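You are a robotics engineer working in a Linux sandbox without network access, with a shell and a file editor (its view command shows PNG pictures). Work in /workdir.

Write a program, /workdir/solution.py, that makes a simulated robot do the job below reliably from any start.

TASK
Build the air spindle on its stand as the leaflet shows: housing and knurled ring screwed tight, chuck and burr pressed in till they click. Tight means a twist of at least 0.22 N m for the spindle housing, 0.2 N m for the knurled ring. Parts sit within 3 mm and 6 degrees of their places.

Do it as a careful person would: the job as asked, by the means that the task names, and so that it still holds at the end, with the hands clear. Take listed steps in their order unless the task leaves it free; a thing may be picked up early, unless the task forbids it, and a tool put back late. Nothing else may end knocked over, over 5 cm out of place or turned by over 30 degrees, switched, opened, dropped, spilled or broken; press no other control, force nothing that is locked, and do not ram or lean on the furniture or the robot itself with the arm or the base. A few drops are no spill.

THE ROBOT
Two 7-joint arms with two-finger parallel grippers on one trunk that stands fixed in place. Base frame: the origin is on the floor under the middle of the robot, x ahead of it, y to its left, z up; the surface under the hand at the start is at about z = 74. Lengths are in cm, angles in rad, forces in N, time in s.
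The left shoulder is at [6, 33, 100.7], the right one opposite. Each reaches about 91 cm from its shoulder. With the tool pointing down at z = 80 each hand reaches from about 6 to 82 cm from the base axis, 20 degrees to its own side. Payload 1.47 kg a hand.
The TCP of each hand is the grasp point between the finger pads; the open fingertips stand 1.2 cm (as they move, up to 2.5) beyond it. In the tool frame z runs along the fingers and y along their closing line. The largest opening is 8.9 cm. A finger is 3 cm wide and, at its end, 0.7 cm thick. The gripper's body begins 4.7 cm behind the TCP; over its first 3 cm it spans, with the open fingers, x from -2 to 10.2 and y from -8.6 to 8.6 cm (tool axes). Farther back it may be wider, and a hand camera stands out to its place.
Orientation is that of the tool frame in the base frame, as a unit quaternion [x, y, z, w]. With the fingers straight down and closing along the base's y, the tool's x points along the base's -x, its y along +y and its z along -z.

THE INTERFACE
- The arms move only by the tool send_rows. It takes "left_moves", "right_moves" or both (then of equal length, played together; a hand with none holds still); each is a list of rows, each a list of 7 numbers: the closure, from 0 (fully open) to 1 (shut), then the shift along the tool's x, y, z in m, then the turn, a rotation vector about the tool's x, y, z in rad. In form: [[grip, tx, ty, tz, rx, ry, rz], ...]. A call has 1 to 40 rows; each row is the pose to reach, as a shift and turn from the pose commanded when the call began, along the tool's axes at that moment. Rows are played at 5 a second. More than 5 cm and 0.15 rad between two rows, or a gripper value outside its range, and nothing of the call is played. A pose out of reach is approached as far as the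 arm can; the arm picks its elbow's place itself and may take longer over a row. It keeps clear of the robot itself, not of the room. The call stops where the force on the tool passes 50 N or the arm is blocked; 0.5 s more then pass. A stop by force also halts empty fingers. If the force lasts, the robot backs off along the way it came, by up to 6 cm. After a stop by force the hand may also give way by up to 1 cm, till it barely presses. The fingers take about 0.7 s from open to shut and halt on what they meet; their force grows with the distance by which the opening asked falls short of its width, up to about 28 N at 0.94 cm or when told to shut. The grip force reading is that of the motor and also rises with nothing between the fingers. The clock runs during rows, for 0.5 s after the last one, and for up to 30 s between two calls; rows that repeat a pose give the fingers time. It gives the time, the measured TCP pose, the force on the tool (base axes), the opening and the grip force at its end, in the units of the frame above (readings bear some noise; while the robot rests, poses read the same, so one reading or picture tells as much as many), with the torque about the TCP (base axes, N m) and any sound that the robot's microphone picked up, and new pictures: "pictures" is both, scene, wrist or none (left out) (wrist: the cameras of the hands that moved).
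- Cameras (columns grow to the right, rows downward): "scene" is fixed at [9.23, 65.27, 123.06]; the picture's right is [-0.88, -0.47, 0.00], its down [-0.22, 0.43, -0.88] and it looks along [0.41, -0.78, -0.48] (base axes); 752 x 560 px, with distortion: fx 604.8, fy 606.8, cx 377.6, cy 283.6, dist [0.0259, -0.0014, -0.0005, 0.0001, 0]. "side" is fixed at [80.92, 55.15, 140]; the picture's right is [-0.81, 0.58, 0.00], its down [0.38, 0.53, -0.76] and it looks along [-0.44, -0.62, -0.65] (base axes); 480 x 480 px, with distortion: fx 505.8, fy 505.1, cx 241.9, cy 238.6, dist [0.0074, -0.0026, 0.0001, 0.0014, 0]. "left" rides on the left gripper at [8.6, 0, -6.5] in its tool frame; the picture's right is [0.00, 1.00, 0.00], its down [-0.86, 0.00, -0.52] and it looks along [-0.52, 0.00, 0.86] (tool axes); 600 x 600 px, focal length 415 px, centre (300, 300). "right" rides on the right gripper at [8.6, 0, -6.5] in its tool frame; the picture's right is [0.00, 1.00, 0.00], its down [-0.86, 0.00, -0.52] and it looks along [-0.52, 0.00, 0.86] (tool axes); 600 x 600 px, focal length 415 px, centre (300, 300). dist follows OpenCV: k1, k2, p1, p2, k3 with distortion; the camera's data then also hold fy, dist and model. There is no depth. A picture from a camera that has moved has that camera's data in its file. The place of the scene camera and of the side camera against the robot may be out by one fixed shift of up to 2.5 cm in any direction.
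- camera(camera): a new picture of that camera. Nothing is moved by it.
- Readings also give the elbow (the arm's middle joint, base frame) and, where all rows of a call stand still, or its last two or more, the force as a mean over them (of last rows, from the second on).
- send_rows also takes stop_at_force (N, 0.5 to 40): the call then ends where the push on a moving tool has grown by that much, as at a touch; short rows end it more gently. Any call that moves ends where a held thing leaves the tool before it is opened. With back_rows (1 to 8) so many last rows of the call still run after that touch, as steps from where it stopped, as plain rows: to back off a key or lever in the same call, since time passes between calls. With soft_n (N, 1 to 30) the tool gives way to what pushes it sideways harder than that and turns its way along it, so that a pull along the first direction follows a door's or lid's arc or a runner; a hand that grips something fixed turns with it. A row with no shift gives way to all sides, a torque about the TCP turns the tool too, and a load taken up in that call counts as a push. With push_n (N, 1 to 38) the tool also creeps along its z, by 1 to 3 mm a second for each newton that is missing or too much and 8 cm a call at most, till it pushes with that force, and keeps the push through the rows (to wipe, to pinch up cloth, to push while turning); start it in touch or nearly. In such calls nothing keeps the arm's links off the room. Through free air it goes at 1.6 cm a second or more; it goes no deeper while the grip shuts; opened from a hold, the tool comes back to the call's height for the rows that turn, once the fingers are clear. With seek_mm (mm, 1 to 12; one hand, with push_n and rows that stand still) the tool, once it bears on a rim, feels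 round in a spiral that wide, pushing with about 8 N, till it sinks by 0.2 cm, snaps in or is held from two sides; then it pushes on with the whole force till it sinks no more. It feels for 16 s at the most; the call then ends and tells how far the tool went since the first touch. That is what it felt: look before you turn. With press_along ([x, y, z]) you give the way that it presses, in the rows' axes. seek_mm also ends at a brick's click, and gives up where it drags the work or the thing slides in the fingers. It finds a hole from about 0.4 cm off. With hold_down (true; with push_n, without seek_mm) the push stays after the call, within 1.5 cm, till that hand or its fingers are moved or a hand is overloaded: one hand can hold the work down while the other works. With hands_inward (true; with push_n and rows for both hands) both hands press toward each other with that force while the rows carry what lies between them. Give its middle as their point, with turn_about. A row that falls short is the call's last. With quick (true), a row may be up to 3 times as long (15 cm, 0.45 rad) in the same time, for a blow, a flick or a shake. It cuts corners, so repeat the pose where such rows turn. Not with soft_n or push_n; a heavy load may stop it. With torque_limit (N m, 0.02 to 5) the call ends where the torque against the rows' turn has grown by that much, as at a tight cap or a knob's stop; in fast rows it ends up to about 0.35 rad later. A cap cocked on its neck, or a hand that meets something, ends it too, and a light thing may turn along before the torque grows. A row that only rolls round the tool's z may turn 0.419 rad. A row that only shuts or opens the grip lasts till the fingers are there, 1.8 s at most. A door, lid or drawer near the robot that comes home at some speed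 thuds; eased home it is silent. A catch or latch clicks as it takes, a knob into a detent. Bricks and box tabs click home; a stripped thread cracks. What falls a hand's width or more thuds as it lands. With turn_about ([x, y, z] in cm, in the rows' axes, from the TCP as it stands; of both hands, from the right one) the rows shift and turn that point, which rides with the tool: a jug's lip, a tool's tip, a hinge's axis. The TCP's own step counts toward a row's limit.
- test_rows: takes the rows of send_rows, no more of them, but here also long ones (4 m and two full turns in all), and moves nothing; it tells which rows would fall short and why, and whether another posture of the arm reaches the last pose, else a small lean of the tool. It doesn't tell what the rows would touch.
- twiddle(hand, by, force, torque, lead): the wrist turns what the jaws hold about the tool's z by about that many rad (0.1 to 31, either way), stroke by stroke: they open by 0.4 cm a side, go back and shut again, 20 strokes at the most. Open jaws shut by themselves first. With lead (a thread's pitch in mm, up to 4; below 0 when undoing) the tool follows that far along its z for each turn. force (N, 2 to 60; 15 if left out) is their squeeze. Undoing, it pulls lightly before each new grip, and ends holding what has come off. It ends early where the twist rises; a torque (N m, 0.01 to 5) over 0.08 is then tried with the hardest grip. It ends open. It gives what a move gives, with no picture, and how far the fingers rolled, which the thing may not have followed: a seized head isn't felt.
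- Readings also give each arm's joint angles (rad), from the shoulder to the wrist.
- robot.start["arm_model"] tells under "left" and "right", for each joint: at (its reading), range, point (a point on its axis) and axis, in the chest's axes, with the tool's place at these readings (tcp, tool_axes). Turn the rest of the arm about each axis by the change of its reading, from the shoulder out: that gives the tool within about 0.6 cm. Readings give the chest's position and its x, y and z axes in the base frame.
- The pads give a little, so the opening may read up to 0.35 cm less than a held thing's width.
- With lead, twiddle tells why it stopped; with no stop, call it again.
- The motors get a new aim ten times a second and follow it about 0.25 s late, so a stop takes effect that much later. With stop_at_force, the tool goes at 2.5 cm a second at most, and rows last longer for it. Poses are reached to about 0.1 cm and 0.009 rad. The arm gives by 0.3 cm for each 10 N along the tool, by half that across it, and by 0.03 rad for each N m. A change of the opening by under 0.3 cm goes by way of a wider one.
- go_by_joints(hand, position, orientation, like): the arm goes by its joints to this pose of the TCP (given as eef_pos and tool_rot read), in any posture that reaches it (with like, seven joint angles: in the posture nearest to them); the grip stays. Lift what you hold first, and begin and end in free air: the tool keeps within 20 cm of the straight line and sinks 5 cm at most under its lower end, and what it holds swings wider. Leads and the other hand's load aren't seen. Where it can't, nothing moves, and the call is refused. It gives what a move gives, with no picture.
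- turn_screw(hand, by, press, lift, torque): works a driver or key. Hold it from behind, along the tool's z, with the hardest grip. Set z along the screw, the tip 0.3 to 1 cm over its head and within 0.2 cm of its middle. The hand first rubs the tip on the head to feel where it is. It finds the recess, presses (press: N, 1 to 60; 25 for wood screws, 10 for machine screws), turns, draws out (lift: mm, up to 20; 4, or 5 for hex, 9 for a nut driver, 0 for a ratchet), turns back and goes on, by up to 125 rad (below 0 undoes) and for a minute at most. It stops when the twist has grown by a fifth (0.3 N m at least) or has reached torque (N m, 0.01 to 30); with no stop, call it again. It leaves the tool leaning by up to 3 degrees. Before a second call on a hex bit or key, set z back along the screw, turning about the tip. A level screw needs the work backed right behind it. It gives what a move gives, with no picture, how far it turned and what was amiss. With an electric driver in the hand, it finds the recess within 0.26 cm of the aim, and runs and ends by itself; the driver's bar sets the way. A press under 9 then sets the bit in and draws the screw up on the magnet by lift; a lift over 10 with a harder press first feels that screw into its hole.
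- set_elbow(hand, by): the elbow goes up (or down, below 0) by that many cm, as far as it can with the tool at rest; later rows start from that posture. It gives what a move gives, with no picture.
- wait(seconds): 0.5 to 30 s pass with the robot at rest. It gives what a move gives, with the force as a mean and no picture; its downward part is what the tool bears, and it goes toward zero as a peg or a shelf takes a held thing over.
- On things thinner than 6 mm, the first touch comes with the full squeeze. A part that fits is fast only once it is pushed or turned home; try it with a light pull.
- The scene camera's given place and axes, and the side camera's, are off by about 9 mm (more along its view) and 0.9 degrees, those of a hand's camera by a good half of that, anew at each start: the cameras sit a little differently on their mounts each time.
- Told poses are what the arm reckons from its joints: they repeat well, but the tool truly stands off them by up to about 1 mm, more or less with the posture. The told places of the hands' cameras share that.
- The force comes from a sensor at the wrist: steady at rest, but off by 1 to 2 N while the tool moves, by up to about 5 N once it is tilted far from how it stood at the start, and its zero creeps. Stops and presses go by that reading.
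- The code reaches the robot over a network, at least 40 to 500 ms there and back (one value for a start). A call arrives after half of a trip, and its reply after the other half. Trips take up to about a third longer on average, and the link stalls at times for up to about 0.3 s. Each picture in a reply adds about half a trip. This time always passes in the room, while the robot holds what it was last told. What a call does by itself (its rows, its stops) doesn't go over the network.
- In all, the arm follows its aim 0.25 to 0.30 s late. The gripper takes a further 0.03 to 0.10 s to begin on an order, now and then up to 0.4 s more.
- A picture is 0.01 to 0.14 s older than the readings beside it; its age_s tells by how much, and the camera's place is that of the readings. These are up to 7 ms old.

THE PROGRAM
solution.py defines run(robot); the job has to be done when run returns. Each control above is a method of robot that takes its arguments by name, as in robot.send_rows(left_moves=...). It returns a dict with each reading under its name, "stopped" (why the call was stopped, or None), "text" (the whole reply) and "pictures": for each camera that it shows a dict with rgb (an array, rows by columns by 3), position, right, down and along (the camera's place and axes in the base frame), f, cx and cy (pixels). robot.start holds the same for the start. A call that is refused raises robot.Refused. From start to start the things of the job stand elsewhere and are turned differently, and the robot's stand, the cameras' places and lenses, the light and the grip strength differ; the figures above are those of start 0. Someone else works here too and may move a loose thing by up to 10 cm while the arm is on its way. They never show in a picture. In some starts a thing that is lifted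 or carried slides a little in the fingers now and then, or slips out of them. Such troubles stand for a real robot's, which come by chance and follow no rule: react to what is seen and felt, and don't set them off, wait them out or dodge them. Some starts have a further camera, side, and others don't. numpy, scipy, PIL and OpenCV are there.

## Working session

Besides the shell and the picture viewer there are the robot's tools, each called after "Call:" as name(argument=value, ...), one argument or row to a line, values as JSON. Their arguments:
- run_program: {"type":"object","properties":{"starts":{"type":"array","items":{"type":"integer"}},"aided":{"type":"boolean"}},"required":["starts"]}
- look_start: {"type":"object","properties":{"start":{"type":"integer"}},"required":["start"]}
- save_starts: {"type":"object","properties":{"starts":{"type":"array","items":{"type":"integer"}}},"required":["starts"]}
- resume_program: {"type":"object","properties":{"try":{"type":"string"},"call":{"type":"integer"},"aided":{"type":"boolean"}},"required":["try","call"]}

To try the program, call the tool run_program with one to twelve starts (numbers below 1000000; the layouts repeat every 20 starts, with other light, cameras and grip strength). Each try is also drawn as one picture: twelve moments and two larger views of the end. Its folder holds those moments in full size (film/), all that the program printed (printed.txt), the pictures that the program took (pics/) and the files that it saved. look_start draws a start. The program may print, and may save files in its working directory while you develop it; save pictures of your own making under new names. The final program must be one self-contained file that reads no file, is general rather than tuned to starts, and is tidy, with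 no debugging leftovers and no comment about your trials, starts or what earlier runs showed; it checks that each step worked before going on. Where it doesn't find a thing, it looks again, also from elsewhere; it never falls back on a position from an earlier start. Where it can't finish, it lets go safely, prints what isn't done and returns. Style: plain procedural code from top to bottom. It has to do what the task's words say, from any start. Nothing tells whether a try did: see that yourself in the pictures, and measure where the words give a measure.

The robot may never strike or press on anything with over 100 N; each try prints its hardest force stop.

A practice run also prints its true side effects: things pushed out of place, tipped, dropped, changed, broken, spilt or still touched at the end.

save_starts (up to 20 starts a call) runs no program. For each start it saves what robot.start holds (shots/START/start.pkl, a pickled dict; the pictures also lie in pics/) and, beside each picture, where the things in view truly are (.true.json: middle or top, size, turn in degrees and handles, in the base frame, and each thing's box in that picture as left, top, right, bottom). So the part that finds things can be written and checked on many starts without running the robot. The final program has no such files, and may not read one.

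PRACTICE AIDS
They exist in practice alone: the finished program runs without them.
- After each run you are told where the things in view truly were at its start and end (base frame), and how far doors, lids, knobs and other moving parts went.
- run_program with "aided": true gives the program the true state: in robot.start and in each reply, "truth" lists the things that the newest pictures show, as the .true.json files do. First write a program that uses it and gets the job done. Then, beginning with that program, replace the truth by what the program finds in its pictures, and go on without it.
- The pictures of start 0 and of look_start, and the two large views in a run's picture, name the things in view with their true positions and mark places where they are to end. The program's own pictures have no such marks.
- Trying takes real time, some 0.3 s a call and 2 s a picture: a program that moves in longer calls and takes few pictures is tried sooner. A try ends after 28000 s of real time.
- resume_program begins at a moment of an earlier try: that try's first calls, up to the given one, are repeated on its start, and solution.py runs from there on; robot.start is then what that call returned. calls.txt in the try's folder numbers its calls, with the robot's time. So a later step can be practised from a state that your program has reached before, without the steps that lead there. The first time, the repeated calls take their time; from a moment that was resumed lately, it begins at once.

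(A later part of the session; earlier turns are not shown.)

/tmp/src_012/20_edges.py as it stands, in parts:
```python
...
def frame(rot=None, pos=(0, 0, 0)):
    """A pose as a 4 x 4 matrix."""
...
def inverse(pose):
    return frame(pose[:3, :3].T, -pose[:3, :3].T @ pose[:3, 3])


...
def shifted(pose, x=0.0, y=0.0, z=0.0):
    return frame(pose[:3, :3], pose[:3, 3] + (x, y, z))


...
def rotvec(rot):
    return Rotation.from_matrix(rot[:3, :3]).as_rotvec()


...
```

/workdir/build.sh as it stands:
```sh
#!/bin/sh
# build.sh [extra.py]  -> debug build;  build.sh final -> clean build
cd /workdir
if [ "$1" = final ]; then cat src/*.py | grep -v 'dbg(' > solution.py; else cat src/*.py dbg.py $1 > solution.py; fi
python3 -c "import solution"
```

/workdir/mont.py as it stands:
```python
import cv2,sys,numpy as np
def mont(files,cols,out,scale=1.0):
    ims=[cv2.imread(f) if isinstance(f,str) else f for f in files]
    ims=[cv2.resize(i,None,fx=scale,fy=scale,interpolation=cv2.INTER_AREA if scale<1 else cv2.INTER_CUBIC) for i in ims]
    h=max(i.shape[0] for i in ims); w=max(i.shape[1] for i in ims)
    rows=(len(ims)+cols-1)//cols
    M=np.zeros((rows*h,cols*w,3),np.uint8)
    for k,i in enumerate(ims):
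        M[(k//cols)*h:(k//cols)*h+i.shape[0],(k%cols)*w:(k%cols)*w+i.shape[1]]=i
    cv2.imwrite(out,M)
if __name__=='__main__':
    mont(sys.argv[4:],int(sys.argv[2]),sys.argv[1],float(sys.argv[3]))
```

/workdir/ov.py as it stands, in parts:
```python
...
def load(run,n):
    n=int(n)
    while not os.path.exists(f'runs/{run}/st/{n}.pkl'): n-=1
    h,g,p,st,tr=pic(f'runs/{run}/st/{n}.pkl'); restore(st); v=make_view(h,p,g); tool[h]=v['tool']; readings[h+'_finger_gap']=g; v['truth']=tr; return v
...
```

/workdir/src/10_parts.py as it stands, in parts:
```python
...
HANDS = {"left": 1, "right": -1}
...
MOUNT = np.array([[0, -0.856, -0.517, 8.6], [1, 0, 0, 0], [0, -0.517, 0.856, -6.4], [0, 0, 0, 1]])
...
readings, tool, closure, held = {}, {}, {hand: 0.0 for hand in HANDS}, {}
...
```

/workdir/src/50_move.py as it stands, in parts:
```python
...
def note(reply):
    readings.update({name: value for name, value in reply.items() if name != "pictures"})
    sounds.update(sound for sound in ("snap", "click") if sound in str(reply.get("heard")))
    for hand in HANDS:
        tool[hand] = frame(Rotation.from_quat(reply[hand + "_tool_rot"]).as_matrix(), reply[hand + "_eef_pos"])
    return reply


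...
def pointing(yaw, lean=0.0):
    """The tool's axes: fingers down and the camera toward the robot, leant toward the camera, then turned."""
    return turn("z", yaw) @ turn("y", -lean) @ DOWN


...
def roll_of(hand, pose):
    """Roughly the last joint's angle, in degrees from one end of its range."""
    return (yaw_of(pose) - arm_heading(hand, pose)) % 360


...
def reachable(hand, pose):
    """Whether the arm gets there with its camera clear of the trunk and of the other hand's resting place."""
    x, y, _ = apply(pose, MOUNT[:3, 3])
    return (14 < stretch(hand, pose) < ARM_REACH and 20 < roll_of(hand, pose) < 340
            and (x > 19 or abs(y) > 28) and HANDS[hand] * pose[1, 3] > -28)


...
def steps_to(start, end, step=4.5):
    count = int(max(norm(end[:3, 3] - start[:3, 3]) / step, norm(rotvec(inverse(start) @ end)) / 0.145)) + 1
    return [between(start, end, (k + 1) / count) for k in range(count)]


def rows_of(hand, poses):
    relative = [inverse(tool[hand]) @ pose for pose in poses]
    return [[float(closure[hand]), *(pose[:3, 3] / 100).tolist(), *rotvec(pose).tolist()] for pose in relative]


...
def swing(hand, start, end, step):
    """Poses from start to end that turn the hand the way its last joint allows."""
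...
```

```bash
cd /workdir && for s in runs/013_start*; do echo $s $(grep -E '#(1|4|6|8|13) send' $s/dbg.txt | sed 's/.*\(\[[^]]*\]\) F.*/\1/' | tr -d '\n'); done; cat ov.py | head -20
```

```text
runs/013_start11 [31.95, -52.05, 97.97][63.54, 25.04, 102.13][55.42, 4.19, 102.17][32.17, 52.06, 97.8][55.56, -15.97, 102.13]
runs/013_start13 [31.97, -52.01, 98.0][53.36, 30.11, 102.08][45.34, 9.11, 102.01][31.99, 52.03, 98.13][45.43, -11.05, 102.2]
runs/013_start14 [31.93, -52.04, 98.06][53.43, 24.95, 102.12][45.45, 3.91, 102.12][31.91, 52.02, 98.1][45.44, -16.1, 102.03]
runs/013_start16 [31.97, -52.02, 98.07][68.03, 30.07, 102.14][60.45, 8.94, 102.07][31.97, 52.06, 97.9][60.57, -11.15, 102.03]
runs/013_start17 [31.95, -52.06, 97.96][53.47, 30.0, 102.03][45.46, 9.06, 102.01][31.77, 51.91, 97.92][45.32, -11.04, 102.01]
runs/013_start20 [31.94, -52.02, 98.0][53.39, 25.11, 102.56][45.36, 4.12, 102.54][31.72, 52.02, 98.41][45.26, -16.06, 102.13]
runs/013_start29 [31.98, -52.02, 97.95][58.35, 30.01, 102.0][50.37, 9.15, 102.06][31.9, 51.93, 98.21][50.32, -11.0, 102.09]
runs/013_start38 [31.93, -52.02, 97.98][58.57, 25.09, 101.98][50.39, 4.16, 102.11][31.87, 52.04, 98.04][50.55, -16.03, 102.15]
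runs/013_start41 [31.89, -52.03, 97.97][58.47, 39.96, 102.14][50.37, 19.02, 102.07][31.91, 52.02, 98.08][50.35, -1.2, 102.16]
runs/013_start43 [31.96, -52.0, 98.01][63.61, 25.06, 102.09][55.59, 4.04, 102.06][31.93, 51.99, 98.02][55.47, -16.05, 102.06]
runs/013_start55 [31.96, -52.03, 97.92][68.04, 24.86, 102.05][65.32, 3.81, 102.04][31.85, 51.94, 98.09][65.28, -16.29, 102.08]
runs/013_start6 [31.89, -52.01, 98.0][58.48, 30.03, 102.06][50.4, 8.97, 102.05][32.18, 52.09, 98.08][50.53, -11.03, 102.15]
# ov.py cols size run:n[:x0,y0,x1,y1] ... -> v/a.png, the known things drawn over the picture
from off import *
def load(run,n):
    n=int(n)
    while not os.path.exists(f'runs/{run}/st/{n}.pkl'): n-=1
    h,g,p,st,tr=pic(f'runs/{run}/st/{n}.pkl'); restore(st); v=make_view(h,p,g); tool[h]=v['tool']; readings[h+'_finger_gap']=g; v['truth']=tr; return v
if __name__=='__main__':
    ims=[]; size=int(sys.argv[2])
    for a in sys.argv[3:]:
        run,n,*b=a.split(':'); v=load(run,n); x0,y0,x1,y1=map(int,b[0].split(',')) if b else (0,0,600,600)
        th=[in_hand(v['hand'])] if v['hand'] in held else [dict(kind=STEPS[len(built)][0],pose=open_seats()[0])]
        k=size/(x1-x0); im=overlay(v,th+[t for t in fixtures+loose+built if t['kind']!='leaflet'],k)[int(y0*k):,int(x0*k):][:size,:size].copy(); cv2.putText(im,a,(4,16),0,.5,(0,255,255),1); ims.append(im)
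    mont(ims,int(sys.argv[1]),'v/a.png')
```

```bash
cd /workdir && cat off.py | head -40; python3 - <<'E'
import sys; sys.argv=['x']
from ov import *
for n in (3,5,7,17,19,24,26,28,30):
    v=load('013_start20',n); print(n, v['tool'][:3,3])
E
sed -n 33,80p runs/013_start20/dbg.txt | grep -e '#' | cut -c1-150 | head -20
```

```text
import os; os.environ["OMP_NUM_THREADS"]=os.environ["OPENBLAS_NUM_THREADS"]="1"
import glob,pickle,time,sys,json
from mont import mont
for f in sorted(glob.glob('/workdir/src/[0-8]*.py')): exec(compile(open(f).read(),f,'exec'))
def dbg(*a): print(*a)
np.set_printoptions(precision=2,suppress=True,linewidth=180)
N={'float piston':'piston','bronze end plate':'bronze plate','red end plate':'red plate','ball bearing':'bearing','slotted rotor':'rotor','motor liner':'liner','spindle nose':'nose','rubber bellows':'bellows','fibre vane':'vane'}
def overlay(v,things,scale=1,crop=None,size=None,others=None):
    im=np.clip(v['image'][...,::-1],0,255).astype(np.uint8); lo=np.zeros(2)
    if crop is not None:
        uv=project(v,apply(things[0]['pose'],box_corners(*bounds(things[0]['kind'])))); c=(uv.min(0)+uv.max(0))/2; r=int((uv.max(0)-uv.min(0)).max()/2+crop); lo=(c-r).astype(int)
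        im=cv2.getRectSubPix(im,(2*r+1,2*r+1),tuple(float(x) for x in lo+r))
    if size: scale=size/im.shape[0]
    im=cv2.resize(im,None,fx=scale,fy=scale,interpolation=cv2.INTER_CUBIC)
    for i,t in enumerate(things):
        uv=project(v,seen_outline(t,camera_of(v)[:3,3],things if others is None else others,0.12)[:,:3]); uv=uv[sample(v['free'],uv,False)>0]
        for u in ((uv-lo+.5)*scale-.5)[::1 if im.shape[0]>150 else 4]: cv2.circle(im,tuple(int(c*16) for c in u),8 if im.shape[0]>150 else 1,(0,255,0) if i==0 or crop is None else (255,255,0),-1,cv2.LINE_AA,4)
    return im
def pic(f):
    h,g,p,st,tr=pickle.load(open(f,'rb')); p=dict(p); p['rgb']=cv2.imdecode(p['rgb'],1); return h,g,p,st,tr
def restore(st):
    for k,v in st.items():
        g=globals()[k]; g.clear(); (g.update if isinstance(g,dict) else g.extend)(v)
def startpic(d,h):
    p=json.load(open(f'{d}/pics/000_{h}.json')); p['rgb']=cv2.imread(f'{d}/pics/000_{h}.png')[...,::-1]; return p
def pics(d): return sorted(glob.glob(d+'/st/[0-9]*.pkl'),key=lambda f:int(f.split('/')[-1][:-4]))
def uncache():
    for f in (section_of,rims_of,skin_of,resting_poses): f.cache_clear()
def pfit(cases,kind,prof,p0,spread,iters=(6,4,3,2,2,1.5),psp=0.3):
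    """cases: list of (thing, views, others). prof(p)->profile. Joint fit of the profile and the poses."""
    p=np.array(p0,float); n=len(p); things=[dict(c[0]) for c in cases]
    for reach in iters:
        SHAPES[kind]['profile']=prof(p); uncache(); P0=np.array(prof(p),float); dP=[(np.array(prof(p+1e-4*e),float)-P0)/1e-4 for e in np.eye(n)]
        J=[];O=[];S=[]
        for ci,(t,(_,views,others)) in enumerate(zip(things,cases)):
            for v in views:
                pts=seen_outline(t,camera_of(v)[:3,3],others,0.08); uv=project(v,pts[:,:3]); ok=sample(v['free'],uv,False)>0; pts=pts[ok]; uv=uv[ok]
                if len(pts)<5: continue
                nr=unit(project(v,pts[:,:3]+.01*pts[:,3:])-uv)[:,::-1]*(1,-1)
                loc=apply(inverse(t['pose']),pts[:,:3]); rz=np.stack([np.hypot(loc[:,0],loc[:,1]),loc[:,2]],1)
3 [ 35.27  27.03 101.59]
5 [ 53.37  25.07 102.12]
7 [ 45.35   4.1  102.07]
17 [45.23  3.7  86.63]
19 [45.24  3.58 80.66]
24 [41.26  3.7  94.65]
26 [50.2  12.67 95.  ]
28 [48.88  7.43 87.06]
30 [48.54  7.47 80.6 ]
  74.1    #26 pic
  74.1    # SNAP 26 cpu 38
  74.1    #27 send_ro l 7  [48.84, 7.27, 87.47] F [0.4, 0.0, -0.1] Tz 0.0 gap 2.26 
  77.3    #28 pic
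  77.3    #29 send_ro l 4  [48.55, 7.27, 81.01] F [0.5, -0.1, -0.3] Tz 0.0 gap 2.26 
  79.2    #30 pic
  79.2    #31 send_ro l 4 {'stop_at_force': 5} [48.74, 7.28, 77.94] F [0.2, 0.1, -0.1] Tz 0.0 gap 2.26 
  81.6    #32 wait r 0 {'seconds': 0.5} [32.11, -51.94, 97.84] F [-0.2, 0.0, 0.1] Tz -0.01 gap 8.89 
  82.8    # SNAP 32 cpu 38
  82.8    #33 send_ro l 5  [48.73, 7.22, 85.9] F [0.4, 0.2, -0.2] Tz 0.0 gap 2.26 
  84.5    #34 send_ro l 7  [44.7, 7.45, 95.13] F [0.0, 1.3, -0.3] Tz 0.0 gap 8.89 
  86.7    #35 pic
  86.7    #36 send_ro l 5  [53.71, 16.65, 95.48] F [-0.4, 1.2, -0.2] Tz 0.03 gap 8.89 
  88.8    #37 pic
  88.8    # SNAP 37 cpu 39
  88.8    #38 send_ro l 8  [48.72, 7.33, 87.6] F [0.2, 0.2, -0.2] Tz 0.0 gap 2.22 
  92.2    #39 pic
  92.2    #40 send_ro l 4  [48.58, 7.33, 80.95] F [0.3, 0.0, -0.2] Tz 0.01 gap 2.22 
  94.1    #41 pic
  94.1    #42 send_ro l 4 {'stop_at_force': 5} [48.67, 7.33, 78.03] F [0.3, 0.3, 0.0] Tz 0.0 gap 2.22 
```

```bash
cd /workdir && python3 - <<'E'
from off import *
for d in sorted(glob.glob('runs/013_*')):
    s=pickle.load(open(d+'/start.pkl','rb')); out=[]
    for h in HANDS:
        p=json.load(open(f'{d}/pics/000_{h}.json'))
        T=frame(Rotation.from_quat(s[h+'_tool_rot']).as_matrix(),s[h+'_eef_pos'])
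        C=frame(np.array([p['right'],p['down'],p['along']]).T,p['position'])
        M=inverse(T)@C; out+=[M[:3,3], np.degrees(rotvec(inverse(MOUNT)@M)), p['f']]
    print(d,*out)
for d in sorted(glob.glob('shots/*'),key=lambda d:int(d.split('/')[1])):
    s=pickle.load(open(d+'/start.pkl','rb')); out=[]
    for h in HANDS:
        p=s['pictures'][h]
        T=frame(Rotation.from_quat(s[h+'_tool_rot']).as_matrix(),s[h+'_eef_pos'])
        C=frame(np.array([p['right'],p['down'],p['along']]).T,p['position'])
        M=inverse(T)@C; out+=[M[:3,3]]
    if max(norm(o-MOUNT[:3,3]) for o in out)>.05: print(d,*out)
print(sorted(os.listdir('shots')))
E
```

```text
runs/013_start11 [ 8.66  0.   -6.41] [ 0.02 -0.04 -0.04] 415.3 [ 8.61 -0.05 -6.39] [ 0.08  0.07 -0.07] 415.3
runs/013_start13 [ 8.62  0.01 -6.39] [ 0.02 -0.11 -0.09] 415.3 [ 8.64  0.03 -6.37] [ 0.03 -0.04 -0.13] 415.3
runs/013_start14 [ 8.66  0.   -6.37] [ 0.07  0.01 -0.04] 415.3 [ 8.68 -0.02 -6.39] [ 0.13  0.07 -0.07] 415.3
runs/013_start16 [ 8.6   0.02 -6.4 ] [-0.06  0.04  0.  ] 415.3 [ 8.69  0.04 -6.39] [-0.06  0.    0.03] 415.3
runs/013_start17 [ 8.66 -0.03 -6.42] [-0.04  0.06 -0.01] 415.3 [ 8.62 -0.05 -6.42] [-0.05  0.1   0.01] 415.3
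runs/013_start20 [ 8.41 -0.   -5.99] [ 0.06 -0.12  0.1 ] 415.3 [ 8.61  0.02 -6.41] [-0.   -0.08  0.03] 415.3
runs/013_start29 [ 8.66  0.01 -6.41] [0.05 0.03 0.  ] 415.3 [ 8.67 -0.04 -6.37] [ 0.   -0.01 -0.03] 415.3
runs/013_start38 [ 8.63 -0.03 -6.39] [-0.13  0.03 -0.02] 415.3 [ 8.61 -0.04 -6.41] [-0.01  0.01  0.02] 415.3
runs/013_start41 [ 8.62 -0.05 -6.36] [ 0.02  0.07 -0.01] 415.3 [ 8.61 -0.02 -6.37] [ 0.1  -0.02 -0.03] 415.3
runs/013_start43 [ 8.68  0.02 -6.38] [-0.02 -0.11  0.03] 415.3 [ 8.64 -0.03 -6.35] [ 0.03 -0.12 -0.01] 415.3
runs/013_start55 [ 8.64  0.03 -6.39] [-0.03  0.01  0.04] 415.3 [ 8.64  0.   -6.36] [-0.08  0.01  0.1 ] 415.3
runs/013_start6 [ 8.65  0.03 -6.41] [-0.   -0.06 -0.05] 415.3 [ 8.68  0.01 -6.43] [-0.03 -0.04 -0.04] 415.3
shots/2 [ 8.64  0.04 -6.4 ] [ 8.72  0.02 -6.38]
shots/3 [ 8.57 -0.01 -6.36] [ 8.61  0.01 -6.38]
shots/5 [ 8.67  0.01 -6.36] [ 8.65  0.01 -6.37]
shots/6 [ 8.65  0.03 -6.41] [ 8.68  0.01 -6.43]
shots/7 [ 8.58  0.03 -6.39] [ 8.64  0.04 -6.39]
shots/10 [ 8.67  0.   -6.4 ] [ 8.63 -0.01 -6.41]
shots/11 [ 8.66  0.   -6.41] [ 8.61 -0.05 -6.39]
shots/12 [ 8.57  0.02 -6.38] [ 8.66  0.03 -6.37]
shots/13 [ 8.62  0.01 -6.39] [ 8.64  0.03 -6.37]
shots/14 [ 8.66  0.   -6.37] [ 8.68 -0.02 -6.39]
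shots/15 [ 8.66 -0.02 -6.41] [ 8.61 -0.04 -6.4 ]
shots/16 [ 8.6   0.02 -6.4 ] [ 8.69  0.04 -6.39]
shots/17 [ 8.66 -0.03 -6.42] [ 8.62 -0.05 -6.42]
shots/18 [ 8.63  0.05 -6.35] [ 8.64  0.04 -6.37]
['0', '1', '10', '11', '12', '13', '14', '15', '16', '17', '18', '19', '2', '3', '4', '5', '6', '7', '8', '9']
```

```bash
cd /workdir && cat ed.py && for s in 43 16 11 6 14 17; do echo == $s; grep -B3 -m2 'fell short' runs/013_start$s/dbg.txt | grep -v -e SNAP -e wait | cut -c1-420; done
```

```text
def sub(f,a,b):
    f=F(f); s=open(f).read(); assert s.count(a)==1,(f,s.count(a),a); open(f,'w').write(s.replace(a,b))
def F(f):
    import glob; return glob.glob(f'/workdir/src/{f}*.py')[0] if f[:1].isdigit() else f
def fn(f,new,after=None):
    """replace (or add after another) each top-level function in new"""
    import re
    f=F(f); s=open(f).read()
    for blk in re.split(r'\n\n\n+',new.strip('\n')):
        name=re.search(r'^def (\w+)',blk,re.M).group(1)
        pat=lambda n:re.search(r'^(@.*\n)?def %s\(.*?(?=\n\n\n|\n*\Z)'.replace('(@.*\\n)?','(@[^\\n]*\\n)?')%n,s,re.M|re.S)
        m=pat(name)
        if m: s=s[:m.start()]+blk+s[m.end():]
        elif after: m=pat(after); s=s[:m.end()]+'\n\n\n'+blk+s[m.end():]
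        else: s=s.rstrip('\n')+'\n\n\n'+blk+'\n\n\n'
        after=name
    open(f,'w').write(s)
def rm(f,*names):
    import re
    f=F(f); s=open(f).read()
    for n in names:
        s,k=re.subn(r'^(@[^\n]*\n)?def %s\(.*?(\n\n\n|\Z)'%n,'',s,flags=re.M|re.S); assert k==1,n
    open(f,'w').write(s)
== 43
 681.8 PLAN vane left foot cost 3.0 [ 50.86 -19.61  74.15] roll 95 stretch 61.6 gap 2.4
 681.8    #317 send_ro r 15  [31.99, -51.96, 97.79] F [-0.1, -0.7, 0.0] Tz -0.01 gap 1.07 
 686.1    #318 send_ro l 19  [46.3, -6.1, 89.06] F [0.0, 0.7, -0.3] Tz -0.01 gap 2.41 
 689.8 TROUBLE the arm fell short of its goal
--
 691.0 PLAN vane left foot cost 3.1 [ 50.86 -19.61  74.15] roll 95 stretch 61.6 gap 2.4
 691.0    #320 send_ro l 6  [46.38, -6.21, 89.08] F [0.0, 0.6, 0.0] Tz -0.01 gap 2.41 
 692.2 TROUBLE the arm fell short of its goal
== 16
 892.5    #394 pic
 892.5    #395 send_ro l 9  [31.98, 51.88, 98.02] F [0.6, 0.3, 0.4] Tz 0.0 gap 8.84 
 906.3    #396 send_ro r 9  [58.93, -62.49, 101.81] F [0.4, -0.8, 0.5] Tz 0.03 gap 8.84 
 908.7 TROUBLE the arm fell short of its goal
--
1327.2   gap 1.68 grip [-0.02 -0.02  3.97] -> [-0.06 -0.    3.97] 0.45
1327.2    #514 send_ro l 18  [62.0, 1.2, 99.17] F [0.3, 0.0, -0.3] Tz 0.01 gap 1.68 
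1332.4 TROUBLE the arm fell short of its goal
== 11
 610.9    #261 send_ro r 21  [57.65, 6.04, 84.81] F [-0.1, -0.3, -0.3] Tz -0.01 gap 7.41 
 612.1 TROUBLE the arm fell short of its goal
 613.3    #263 send_ro r 21  [57.7, 5.97, 85.84] F [-0.1, -0.2, -0.4] Tz 0.0 gap 7.41 
 614.5 TROUBLE the arm fell short of its goal
== 6
 541.2 PUTDOWN rotor [47.38 12.   75.69] up 0.00
 541.2    #245 send_ro r 19  [45.93, 8.52, 79.84] F [0.5, -0.5, -2.8] Tz -0.02 gap 3.35 
 547.1 TROUBLE the arm fell short of its goal
--
 548.5 PUTDOWN rotor [47.38 12.   75.69] up 0.00
 548.5    #247 send_ro r 4  [45.89, 8.54, 79.88] F [0.3, -0.6, -3.1] Tz -0.04 gap 3.35 
 550.3 TROUBLE the arm fell short of its goal
== 14
 335.6    #175 send_ro l 16  [31.76, 51.85, 98.19] F [0.1, 0.3, -0.8] Tz 0.01 gap 2.15 
 339.7    #176 send_ro r 21  [40.95, -15.59, 95.3] F [0.2, -0.4, 0.5] Tz 0.01 gap 8.88 
 345.0 TROUBLE the arm fell short of its goal
 346.1    #178 send_ro r 3  [40.87, -15.41, 95.27] F [0.4, -0.4, 0.4] Tz 0.02 gap 8.88 
 347.8 TROUBLE the arm fell short of its goal
== 17
2387.7    #520 send_ro l 13  [55.01, 65.88, 102.62] F [-0.3, -0.4, 0.4] Tz -0.03 gap 8.88 
2392.2    #521 pic
2392.2    #522 send_ro l 3  [55.02, 65.86, 102.65] F [-0.5, -0.4, 0.4] Tz -0.01 gap 8.88 
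2394.0 TROUBLE the arm fell short of its goal
--
2395.3    #524 send_ro l 3  [54.88, 65.97, 102.6] F [-0.3, -0.4, 0.5] Tz -0.03 gap 8.88 
2397.5    #525 pic
2397.5    #526 send_ro l 4  [54.88, 65.98, 102.61] F [-0.2, -0.1, 0.3] Tz -0.04 gap 8.88 
2399.3 TROUBLE the arm fell short of its goal
```

```bash
cd /workdir; grep -l test_rows runs/*/calls.txt | head; grep -h -i -A3 'fall short\|would' runs/001*/printed.txt | head -20 | cut -c1-400
```

```text
runs/006_start1/calls.txt
runs/006_start10/calls.txt
runs/006_start15/calls.txt
runs/006_start18/calls.txt
runs/006_start19/calls.txt
runs/006_start2/calls.txt
runs/006_start3/calls.txt
runs/006_start4/calls.txt
runs/006_start5/calls.txt
runs/006_start7/calls.txtgrep: runs/001*/printed.txt: No such file or directory
```

```bash
cd /workdir && awk '$1>=596 && $1<=616' runs/013_start11/dbg.txt | cut -c1-170; echo; awk '$1>=1318 && $1<=1336' runs/013_start16/dbg.txt | cut -c1-170; echo;  awk '$1>=322 && $1<=346' runs/013_start14/dbg.txt | cut -c1-170
```

```text
 600.5    #252 pic
 600.5    #253 send_ro r 5  [61.66, -2.02, 96.81] F [-0.3, -0.2, -0.1] Tz -0.02 gap 8.89 
 602.6    #254 pic
 602.6   work [-0.18 -0.15] 0.83
 602.6   top [ 0.   -0.01] 0.39
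 602.6 SEEN housing ['-0.00/0.12', '0.49/0.15']
 602.6 FOUND housing [57.64  8.07 76.97] up -0.00 score 0.74 views 2
 602.6    # SNAP 254 cpu 51
 602.6 PLAN housing right foot cost 3.0 [57.64  8.07 76.97] roll 228 stretch 57.3 gap 7.4
 602.6    #255 send_ro r 6  [57.76, 6.05, 86.63] F [-0.3, -0.9, -0.2] Tz -0.01 gap 7.41 
 605.8    #256 pic
 605.8    #257 send_ro r 3  [57.58, 6.17, 83.69] F [-0.1, -0.2, -0.3] Tz 0.0 gap 7.41 
 607.6    #258 pic
 607.6 PICK housing right seen [57.31  3.22 76.97] [ 0.06  0.03 -0.  ] up 0.00 score 0.61 share 0.61
 607.6    #259 send_ro r 7 {'stop_at_force': 5} [57.61, 6.14, 83.68] F [0.3, 0.0, -0.4] Tz -0.01 gap 7.41 
 609.7 TROUBLE the hand met something on its way down to the housing
 609.7    #260 wait r 0 {'seconds': 0.5} [57.57, 6.17, 83.68] F [0.0, 0.1, 0.0] Tz -0.01 gap 7.41 
 610.9    # SNAP 260 cpu 52
 610.9    #261 send_ro r 21  [57.65, 6.04, 84.81] F [-0.1, -0.3, -0.3] Tz -0.01 gap 7.41 
 612.1 TROUBLE the arm fell short of its goal
 612.1    #262 wait r 0 {'seconds': 0.5} [57.65, 6.04, 84.82] F [0.1, -0.3, -0.4] Tz -0.02 gap 7.41 
 613.3    # SNAP 262 cpu 52
 613.3    #263 send_ro r 21  [57.7, 5.97, 85.84] F [-0.1, -0.2, -0.4] Tz 0.0 gap 7.41 
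 614.5 TROUBLE the arm fell short of its goal
 614.5    #264 wait r 0 {'seconds': 0.5} [57.7, 5.97, 85.83] F [-0.2, -0.2, -0.3] Tz -0.02 gap 7.41 
 615.8    # SNAP 264 cpu 52
 615.8    #265 send_ro r 20  [31.57, -51.86, 97.97] F [0.5, 0.1, 0.1] Tz -0.01 gap 7.41 

1318.6    #507 send_ro l 15  [66.89, 8.73, 86.9] F [0.2, 1.1, 0.2] Tz 0.0 gap 3.19 
1322.3    #508 pic
1322.3    #509 send_ro l 3  [66.86, 8.7, 80.95] F [-0.1, 0.2, 0.7] Tz 0.0 gap 3.19 
1323.8    #510 pic
1323.8 PICK chuck left seen [66.9   8.71 73.97] [-0.   -0.04  0.  ] up 1.00 score 0.71 share 0.78
1323.8    #511 send_ro l 4 {'stop_at_force': 5} [66.9, 8.68, 77.96] F [-0.4, 0.0, 0.6] Tz 0.01 gap 3.19 
1326.1    #512 send_ro l 1  [66.9, 8.7, 77.95] F [-0.3, 0.4, 0.6] Tz 0.01 gap 1.68 
1327.2    #513 pic
1327.2   gap 1.68 grip [-0.02 -0.02  3.97] -> [-0.06 -0.    3.97] 0.45
1327.2    # SNAP 513 cpu 191
1327.2    #514 send_ro l 18  [62.0, 1.2, 99.17] F [0.3, 0.0, -0.3] Tz 0.01 gap 1.68 
1332.4 TROUBLE the arm fell short of its goal
1332.4    #515 wait r 0 {'seconds': 0.5} [32.07, -51.99, 98.12] F [0.1, -0.7, -0.1] Tz 0.0 gap 7.31 
1333.5    # SNAP 515 cpu 192
1333.5    #516 send_ro l 4  [61.84, 0.97, 99.21] F [-0.1, 0.3, -0.1] Tz 0.01 gap 1.68 
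1334.3 TROUBLE the arm fell short of its goal
1334.3    #517 wait r 0 {'seconds': 0.5} [32.06, -51.99, 98.12] F [0.3, -0.8, -0.2] Tz 0.0 gap 7.31 
1335.5    # SNAP 517 cpu 192
1335.5    #518 send_ro l 3  [61.61, 0.68, 99.19] F [0.1, 0.5, -0.3] Tz 0.0 gap 1.68 

 322.3    #168 pic
 322.3 PICK rotor left seen [54.07  2.76 73.99] [ 0.02  0.14 -0.  ] up 1.00 score 0.53 share 0.67
 322.3    #169 send_ro l 6 {'stop_at_force': 5} [54.25, 2.74, 79.52] F [0.4, 0.5, -1.0] Tz 0.01 gap 4.75 
 325.4    #170 send_ro l 1  [54.22, 2.74, 79.53] F [-0.3, 0.5, -0.7] Tz 0.01 gap 3.4 
 326.4    #171 pic
 326.4   gap 3.4 grip [ 0.03 -0.07  5.51] -> [0.04 0.02 5.51] 0.53
 326.4    # SNAP 171 cpu 44
 326.4 NOTE test drop row 13
 326.4    #172 send_ro l 18  [45.47, -5.84, 87.98] F [0.5, 0.5, -0.8] Tz 0.0 gap 2.15 
 331.9 TROUBLE test drop
 331.9    #173 wait r 0 {'seconds': 0.5} [32.19, -52.03, 97.97] F [-0.1, -0.4, 0.4] Tz -0.01 gap 5.64 
 333.0 DROPPED rotor [45.47 -5.84 87.98]
 333.0    #174 wait r 0 {'seconds': 2} [32.19, -52.03, 97.97] F [0.1, -0.5, 0.5] Tz 0.0 gap 5.64 
 335.6    # SNAP 174 cpu 45
 335.6    #175 send_ro l 16  [31.76, 51.85, 98.19] F [0.1, 0.3, -0.8] Tz 0.01 gap 2.15 
 339.7    #176 send_ro r 21  [40.95, -15.59, 95.3] F [0.2, -0.4, 0.5] Tz 0.01 gap 8.88 
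 345.0 TROUBLE the arm fell short of its goal
 345.0    #177 wait r 0 {'seconds': 0.5} [40.95, -15.59, 95.3] F [0.3, -0.5, 0.5] Tz 0.02 gap 8.88 
```

```bash
cd /workdir && grep -h test_ro runs/006*/dbg.txt | cut -c1-500 | awk 'length>120' | sort -u -k8 | head -12; grep -h test_ro runs/006*/dbg.txt | head -3 | cut -c1-300; grep -h -i 'short' runs/006*/printed.txt | head -8 | cut -c1-500
```

```text
  27.2    #15 test_ro r 2  None F None Tz 0 gap None 
  34.6    #16 test_ro r 2  None F None Tz 0 gap None 
  25.4    #15 test_ro r 2  None F None Tz 0 gap None 
```

```bash
cd /workdir && cat > /tmp/x_tr.py <<'E'

def run(robot):
    note(robot.start)
    print({k:v for k,v in robot.start.items() if k not in('pictures','arm_model','truth','text')})
    h='right'
    def tr(poses):
        r=robot.test_rows(**{h+'_moves':rows_of(h,poses)}); print({k:v for k,v in r.items() if k not in ('truth',)})
    tr([shifted(tool[h],z=-3)])
    tr([shifted(tool[h],z=3),shifted(tool[h],z=10)])
    tr([shifted(tool[h],x=30),shifted(tool[h],x=60)])
    r=note(robot.send_rows(**{h+'_moves':rows_of(h,steps_to(tool[h],shifted(tool[h],z=-3),1))})); print(r['text'])
    r=note(robot.send_rows(**{h+'_moves':rows_of(h,steps_to(tool[h],shifted(tool[h],z=8),2))})); print(r['text'])
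    for by in (5,-10):
        try:
            r=note(robot.set_elbow(hand=h,by=by)); print(r['text'])
        except robot.Refused as e: print('REF',e)
        tr([shifted(tool[h],z=-3)])
E
./build.sh /tmp/x_tr.py
```

```text
(no output)
```

Call:
resume_program(
  try="013_start11",
  call=258,
  aided=true,
)

```text
start 11: the program ran to its end; ended at 614 s after 9 calls; force stops 0; side effects: none; picture: runs/014_start11/film.png
truly, at the start (base frame, cm): float piston middle [68.0, 4.0, 75.0], turned -71.0 degrees; fibre vane middle [43.5, -20.6, 76.7], turned 0.0 degrees; float piston middle [64.6, -3.3, 75.0], turned -148.0 degrees; fibre vane middle [43.5, -24.2, 76.7], turned 0.0 degrees; float piston middle [49.2, 7.7, 75.0], turned 122.0 degrees; fibre vane middle [43.5, -27.8, 76.7], turned 0.0 degrees; float piston middle [70.8, -5.4, 75.0], turned 171.0 degrees; fibre vane middle [43.5, -31.4, 76.7], turned 0.0 degrees; bronze end plate middle [39.3, 28.0, 75.4], turned -149.0 degrees; red end plate middle [51.6, -21.8, 74.5], turned 138.0 degrees; ball bearing middle [39.2, -19.2, 74.4], turned 132.0 degrees; ball bearing middle [44.7, 1.3, 74.4], turned -36.0 degrees; slotted rotor middle [61.9, -30.5, 77.7], turned 141.0 degrees; motor liner middle [61.6, 13.5, 76.3], turned 6.0 degrees; spindle nose middle [44.3, -8.8, 77.3], turned -43.0 degrees; rubber bellows middle [58.7, -43.9, 75.2], turned 24.0 degrees
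truly, at the end (base frame, cm): float piston middle [54.2, -7.2, 79.0], turned -85.0 degrees; fibre vane middle [55.8, -4.8, 83.1], turned -101.0 degrees; float piston middle [56.8, -7.2, 79.0], turned -162.0 degrees; fibre vane middle [56.7, -6.1, 83.1], turned 169.0 degrees; float piston middle [56.8, -4.7, 79.0], turned 146.0 degrees; fibre vane middle [55.4, -7.1, 83.1], turned 79.0 degrees; float piston middle [54.2, -4.7, 79.0], turned -173.0 degrees; fibre vane middle [54.2, -5.7, 83.1], turned -8.0 degrees; bronze end plate middle [55.5, -6.0, 79.7], turned -168.0 degrees; red end plate middle [55.5, -5.9, 85.6], turned 139.0 degrees; ball bearing middle [55.6, -5.9, 86.1], turned 135.0 degrees; ball bearing middle [55.6, -5.9, 80.7], turned -22.0 degrees; slotted rotor middle [55.6, -5.9, 84.0], turned 169.0 degrees; motor liner middle [55.5, -6.0, 83.1], turned 0.0 degrees; spindle nose middle [44.3, -8.8, 77.3], turned -43.0 degrees; rubber bellows middle [58.7, -43.9, 75.2], turned 24.0 degrees
ft_grasp_force: 0.0
left_joint angles: [1.051, -1.555, -0.895, 2.372, -1.042, 2.002, 0.134]
left_elbow: [-5.02, 60.39, 104.49]
right_eef_pos: [57.64, 6.01, 85.18]
right_tool_rot: [0.735, 0.678, 0.003, -0.004]
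right_force: [0.2, 0.0, 0.1]
right_wrist_torque: [0.01, 0.03, -0.01]
right_finger_gap: 8.89
right_grasp_force: 0.0
right_joint angles: [3.06, -1.346, -1.611, 1.267, -1.339, 1.59, -0.304]
right_elbow: [34.92, -30.11, 107.0]
right hand out of reach, approached as far as the arm can: row 3 (row 3: joint 1 at its end (1 is at the shoulder); short by 0.4 cm and 0.0 rad)
right joints allow a turn about the tool's z of: [3.316, -2.618]
chest position: [0.01, -0.0, 100.7]
chest axes: [[1.0, 0.0, 0.0], [0.0, 1.0, 0.0], [0.0, 0.0, 1.0]]
time_s: 612.6
left_eef_pos: [31.79, 51.9, 97.89]
left_tool_rot: [0.991, -0.135, 0.004, 0.0]
left_force: [-0.1, 0.6, 0.1]
left_wrist_torque: [-0.08, -0.03, -0.01]
left_finger_gap: 4.84
left_grasp_force: 0.1
left_joint angles: [1.051, -1.555, -0.895, 2.372, -1.042, 2.002, 0.134]
left_elbow: [-5.02, 60.39, 104.49]
right_eef_pos: [57.64, 6.01, 85.14]
right_tool_rot: [0.735, 0.678, 0.003, -0.004]
right_force: [0.1, -0.3, -0.2]
right_wrist_torque: [0.04, 0.02, -0.01]
right_finger_gap: 8.89
right_grasp_force: 0.0
right_joint angles: [3.06, -1.346, -1.611, 1.267, -1.339, 1.592, -0.304]
right_elbow: [34.92, -30.11, 107.0]
right hand out of reach, approached as far as the arm can: row 1
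chest position: [0.01, -0.0, 100.7]
chest axes: [[1.0, 0.0, 0.0], [0.0, 1.0, 0.0], [0.0, 0.0, 1.0]]
{'stopped': None, 'text': 'every row is in reach', 'every row is in reach': '', 'pictures': {}}
time_s: 614.0
left_eef_pos: [31.79, 51.9, 97.89]
left_tool_rot: [0.991, -0.136, 0.004, 0.0]
left_force: [-0.4, 0.7, 0.1]
left_wrist_torque: [-0.09, -0.06, 0.0]
left_finger_gap: 4.84
left_grasp_force: 0.1
left_joint angles: [1.051, -1.555, -0.895, 2.372, -1.042, 2.002, 0.134]
left_elbow: [-5.02, 60.39, 104.49]
right_eef_pos: [57.64, 6.01, 85.14]
right_tool_rot: [0.735, 0.678, 0.003, -0.004]
right_force: [0.1, -0.1, 0.1]
right_wrist_torque: [0.01, 0.04, 0.0]
right_finger_gap: 8.89
right_grasp_force: 0.1
right_joint angles: [3.06, -1.377, -1.569, 1.265, -1.381, 1.62, -0.298]
right_elbow: [35.11, -30.1, 106.31]
right hand out of reach, approached as far as the arm can: row 1
chest position: [0.01, -0.0, 100.7]
chest axes: [[1.0, 0.0, 0.0], [0.0, 1.0, 0.0], [0.0, 0.0, 1.0]]
{'stopped': None, 'text': 'every row is in reach', 'every row is in reach': '', 'pictures': {}}
```

```bash
cd /workdir && grep -v -e '^left' -e '^chest' -e '^right_[ftwg]' runs/014_start11/printed.txt | cut -c1-900 | head -22
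```

```text
{'stopped': None, 'time_s': 607.9, 'left_eef_pos': [31.78, 51.9, 97.89], 'left_tool_rot': [0.991, -0.135, 0.004, 0.0], 'left_force': [-0.4, 0.4, -0.1], 'left_wrist_torque': [-0.07, -0.06, -0.01], 'left_finger_gap': 4.84, 'left_grasp_force': 0.1, 'left_joint angles': [1.051, -1.555, -0.895, 2.372, -1.042, 2.002, 0.134], 'left_elbow': [-5.02, 60.39, 104.49], 'right_eef_pos': [57.56, 6.18, 83.69], 'right_tool_rot': [0.734, 0.679, 0.005, -0.006], 'right_force': [0.0, -0.4, 0.0], 'right_wrist_torque': [0.06, 0.0, 0.0], 'right_finger_gap': 7.41, 'right_grasp_force': 0.0, 'right_joint angles': [3.054, -1.374, -1.614, 1.285, -1.363, 1.571, -0.3], 'right_elbow': [35.11, -30.3, 106.21], 'chest position': [0.01, -0.0, 100.7], 'chest axes': [[1.0, 0.0, 0.0], [0.0, 1.0, 0.0], [0.0, 0.0, 1.0]], 'taken': ''}
{'stopped': None, 'text': 'every row is in reach', 'every row is in reach': '', 'pictures': {}}
{'stopped': None, 'text': 'right hand would fall short: row 1, 2 (row 1: joint 1 at its end (1 is at the shoulder); short by 1.9 cm and 0.0 rad; another posture of the arm reaches the last pose)', 'right hand would fall short': 'row 1, 2 (row 1: joint 1 at its end (1 is at the shoulder); short by 1.9 cm and 0.0 rad; another posture of the arm reaches the last pose)', 'pictures': {}}
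{'stopped': None, 'text': 'right hand would fall short: row 1, 2 (row 1: joint 1 at its end (1 is at the shoulder); short by 29.9 cm and 0.0 rad; no clear posture reaches the last pose from here)', 'right hand would fall short': 'row 1, 2 (row 1: joint 1 at its end (1 is at the shoulder); short by 29.9 cm and 0.0 rad; no clear posture reaches the last pose from here)', 'pictures': {}}
time_s: 610.2
right_eef_pos: [57.61, 6.17, 80.74]
right_joint angles: [3.056, -1.408, -1.651, 1.295, -1.388, 1.532, -0.29]
right_elbow: [35.3, -30.3, 105.01]
right joints allow a turn about the tool's z of: [3.316, -2.618]
time_s: 611.6
right_eef_pos: [57.64, 6.01, 85.18]
right_joint angles: [3.06, -1.346, -1.611, 1.267, -1.339, 1.59, -0.304]
right_elbow: [34.92, -30.11, 107.0]
right hand out of reach, approached as far as the arm can: row 3 (row 3: joint 1 at its end (1 is at the shoulder); short by 0.4 cm and 0.0 rad)
right joints allow a turn about the tool's z of: [3.316, -2.618]
time_s: 612.6
right_eef_pos: [57.64, 6.01, 85.14]
right_joint angles: [3.06, -1.346, -1.611, 1.267, -1.339, 1.592, -0.304]
right_elbow: [34.92, -30.11, 107.0]
right hand out of reach, approached as far as the arm can: row 1
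{'stopped': None, 'text': 'every row is in reach', 'every row is in reach': '', 'pictures': {}}
time_s: 614.0
```

```bash
cd /workdir
cat > /tmp/x_tr.py <<'E'

def run(robot):
    note(robot.start)
    rng=np.random.default_rng(1)
    def show(tag,h,r):
        ex=[l[:150] for l in r['text'].split('\n') if not l.startswith(('left_','right_','chest','time_s')) and 'joints allow' not in l]
        with open('j.txt','a') as f: print('%5.1f'%r['time_s'],tag,h[0],np.round(tool[h][:3,3]),np.array(r[h+'_joint angles']),np.round(r[h+'_elbow']),*ex,file=f)
    def go(h,goal,tag='mv'):
        way=[tool[h]]+swing(h,tool[h],goal,4.5)
        for k in range(1,len(way),40):
            r=note(robot.send_rows(**{h+'_moves':rows_of(h,way[k:k+40])}))
        show(tag,h,r)
    def pk(h):
        s=HANDS[h]; go(h,frame(pointing(np.clip(roll_of(h,tool[h]),60,300)+36*s),(32,52*s,98)),'pk')
    for h in HANDS: show('st',h,robot.start)
    pk('left')
    for h in ('right','left'):
        s=HANDS[h]
        goal=frame(pointing(90*s),(55,30*s,104))
        q=readings[h+'_joint angles']
        try:
            r=note(robot.go_by_joints(hand=h,position=goal[:3,3].tolist(),orientation=Rotation.from_matrix(goal[:3,:3]).as_quat().tolist(),like=[0,0.3,0,1.5,0,1.6,-1.5] if h=='right' else [-0.8,0.7,1.2,1.5,-0.6,1.6,-1.5])); show('gj',h,r)
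        except robot.Refused as e: print('REF',e)
        for k in range(16):
            while True:
                p=(rng.uniform(30,68),s*rng.uniform(-20,45),rng.uniform(94,100))
                goal=frame(pointing(rng.uniform(0,360),rng.choice([0,0,0,30,-30])),p)
                if reachable(h,goal): break
            go(h,goal)
            if k%4==3: pk(h)
E
./build.sh /tmp/x_tr.py
```

```text
(no output)
```

Call:
run_program(
  starts=[55],
  aided=true,
)

```text
start 55: the program ran to its end; ended at 152 s after 43 calls; force stops 0; side effects: none; picture: runs/015_start55/film.png
truly, at the start (base frame, cm): float piston middle [57.6, 24.2, 75.0], turned -131.0 degrees; fibre vane middle [53.5, -20.6, 76.7], turned 0.0 degrees; float piston middle [60.0, -16.1, 75.0], turned 56.0 degrees; fibre vane middle [53.5, -24.2, 76.7], turned 0.0 degrees; float piston middle [76.1, 7.9, 75.0], turned -27.0 degrees; fibre vane middle [53.5, -27.8, 76.7], turned 0.0 degrees; float piston middle [79.8, 5.9, 75.0], turned 18.0 degrees; fibre vane middle [53.5, -31.4, 76.7], turned 0.0 degrees; bronze end plate middle [77.0, -5.1, 75.4], turned -168.0 degrees; red end plate middle [51.9, -41.2, 74.5], turned -165.0 degrees; ball bearing middle [61.1, 5.1, 74.4], turned -46.0 degrees; ball bearing middle [74.0, 13.3, 74.4], turned -92.0 degrees; slotted rotor middle [62.3, -22.0, 77.7], turned 131.0 degrees; motor liner middle [51.6, 1.9, 76.3], turned 150.0 degrees; spindle nose middle [81.3, -30.3, 77.3], turned 33.0 degrees; rubber bellows middle [72.7, -33.7, 75.2], turned 151.0 degrees
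truly, at the end (base frame, cm): float piston middle [57.6, 24.2, 75.0], turned -131.0 degrees; fibre vane middle [53.5, -20.6, 76.7], turned 0.0 degrees; float piston middle [60.0, -16.1, 75.0], turned 56.0 degrees; fibre vane middle [53.5, -24.2, 76.7], turned 0.0 degrees; float piston middle [76.1, 7.9, 75.0], turned -27.0 degrees; fibre vane middle [53.5, -27.8, 76.7], turned 0.0 degrees; float piston middle [79.8, 5.9, 75.0], turned 18.0 degrees; fibre vane middle [53.5, -31.4, 76.7], turned 0.0 degrees; bronze end plate middle [77.0, -5.1, 75.4], turned -168.0 degrees; red end plate middle [51.9, -41.2, 74.5], turned -165.0 degrees; ball bearing middle [61.1, 5.1, 74.4], turned -46.0 degrees; ball bearing middle [74.0, 13.3, 74.4], turned -92.0 degrees; slotted rotor middle [62.3, -22.0, 77.7], turned 131.0 degrees; motor liner middle [51.6, 1.9, 76.3], turned 150.0 degrees; spindle nose middle [81.3, -30.3, 77.3], turned 33.0 degrees; rubber bellows middle [72.7, -33.7, 75.2], turned 151.0 degrees
```

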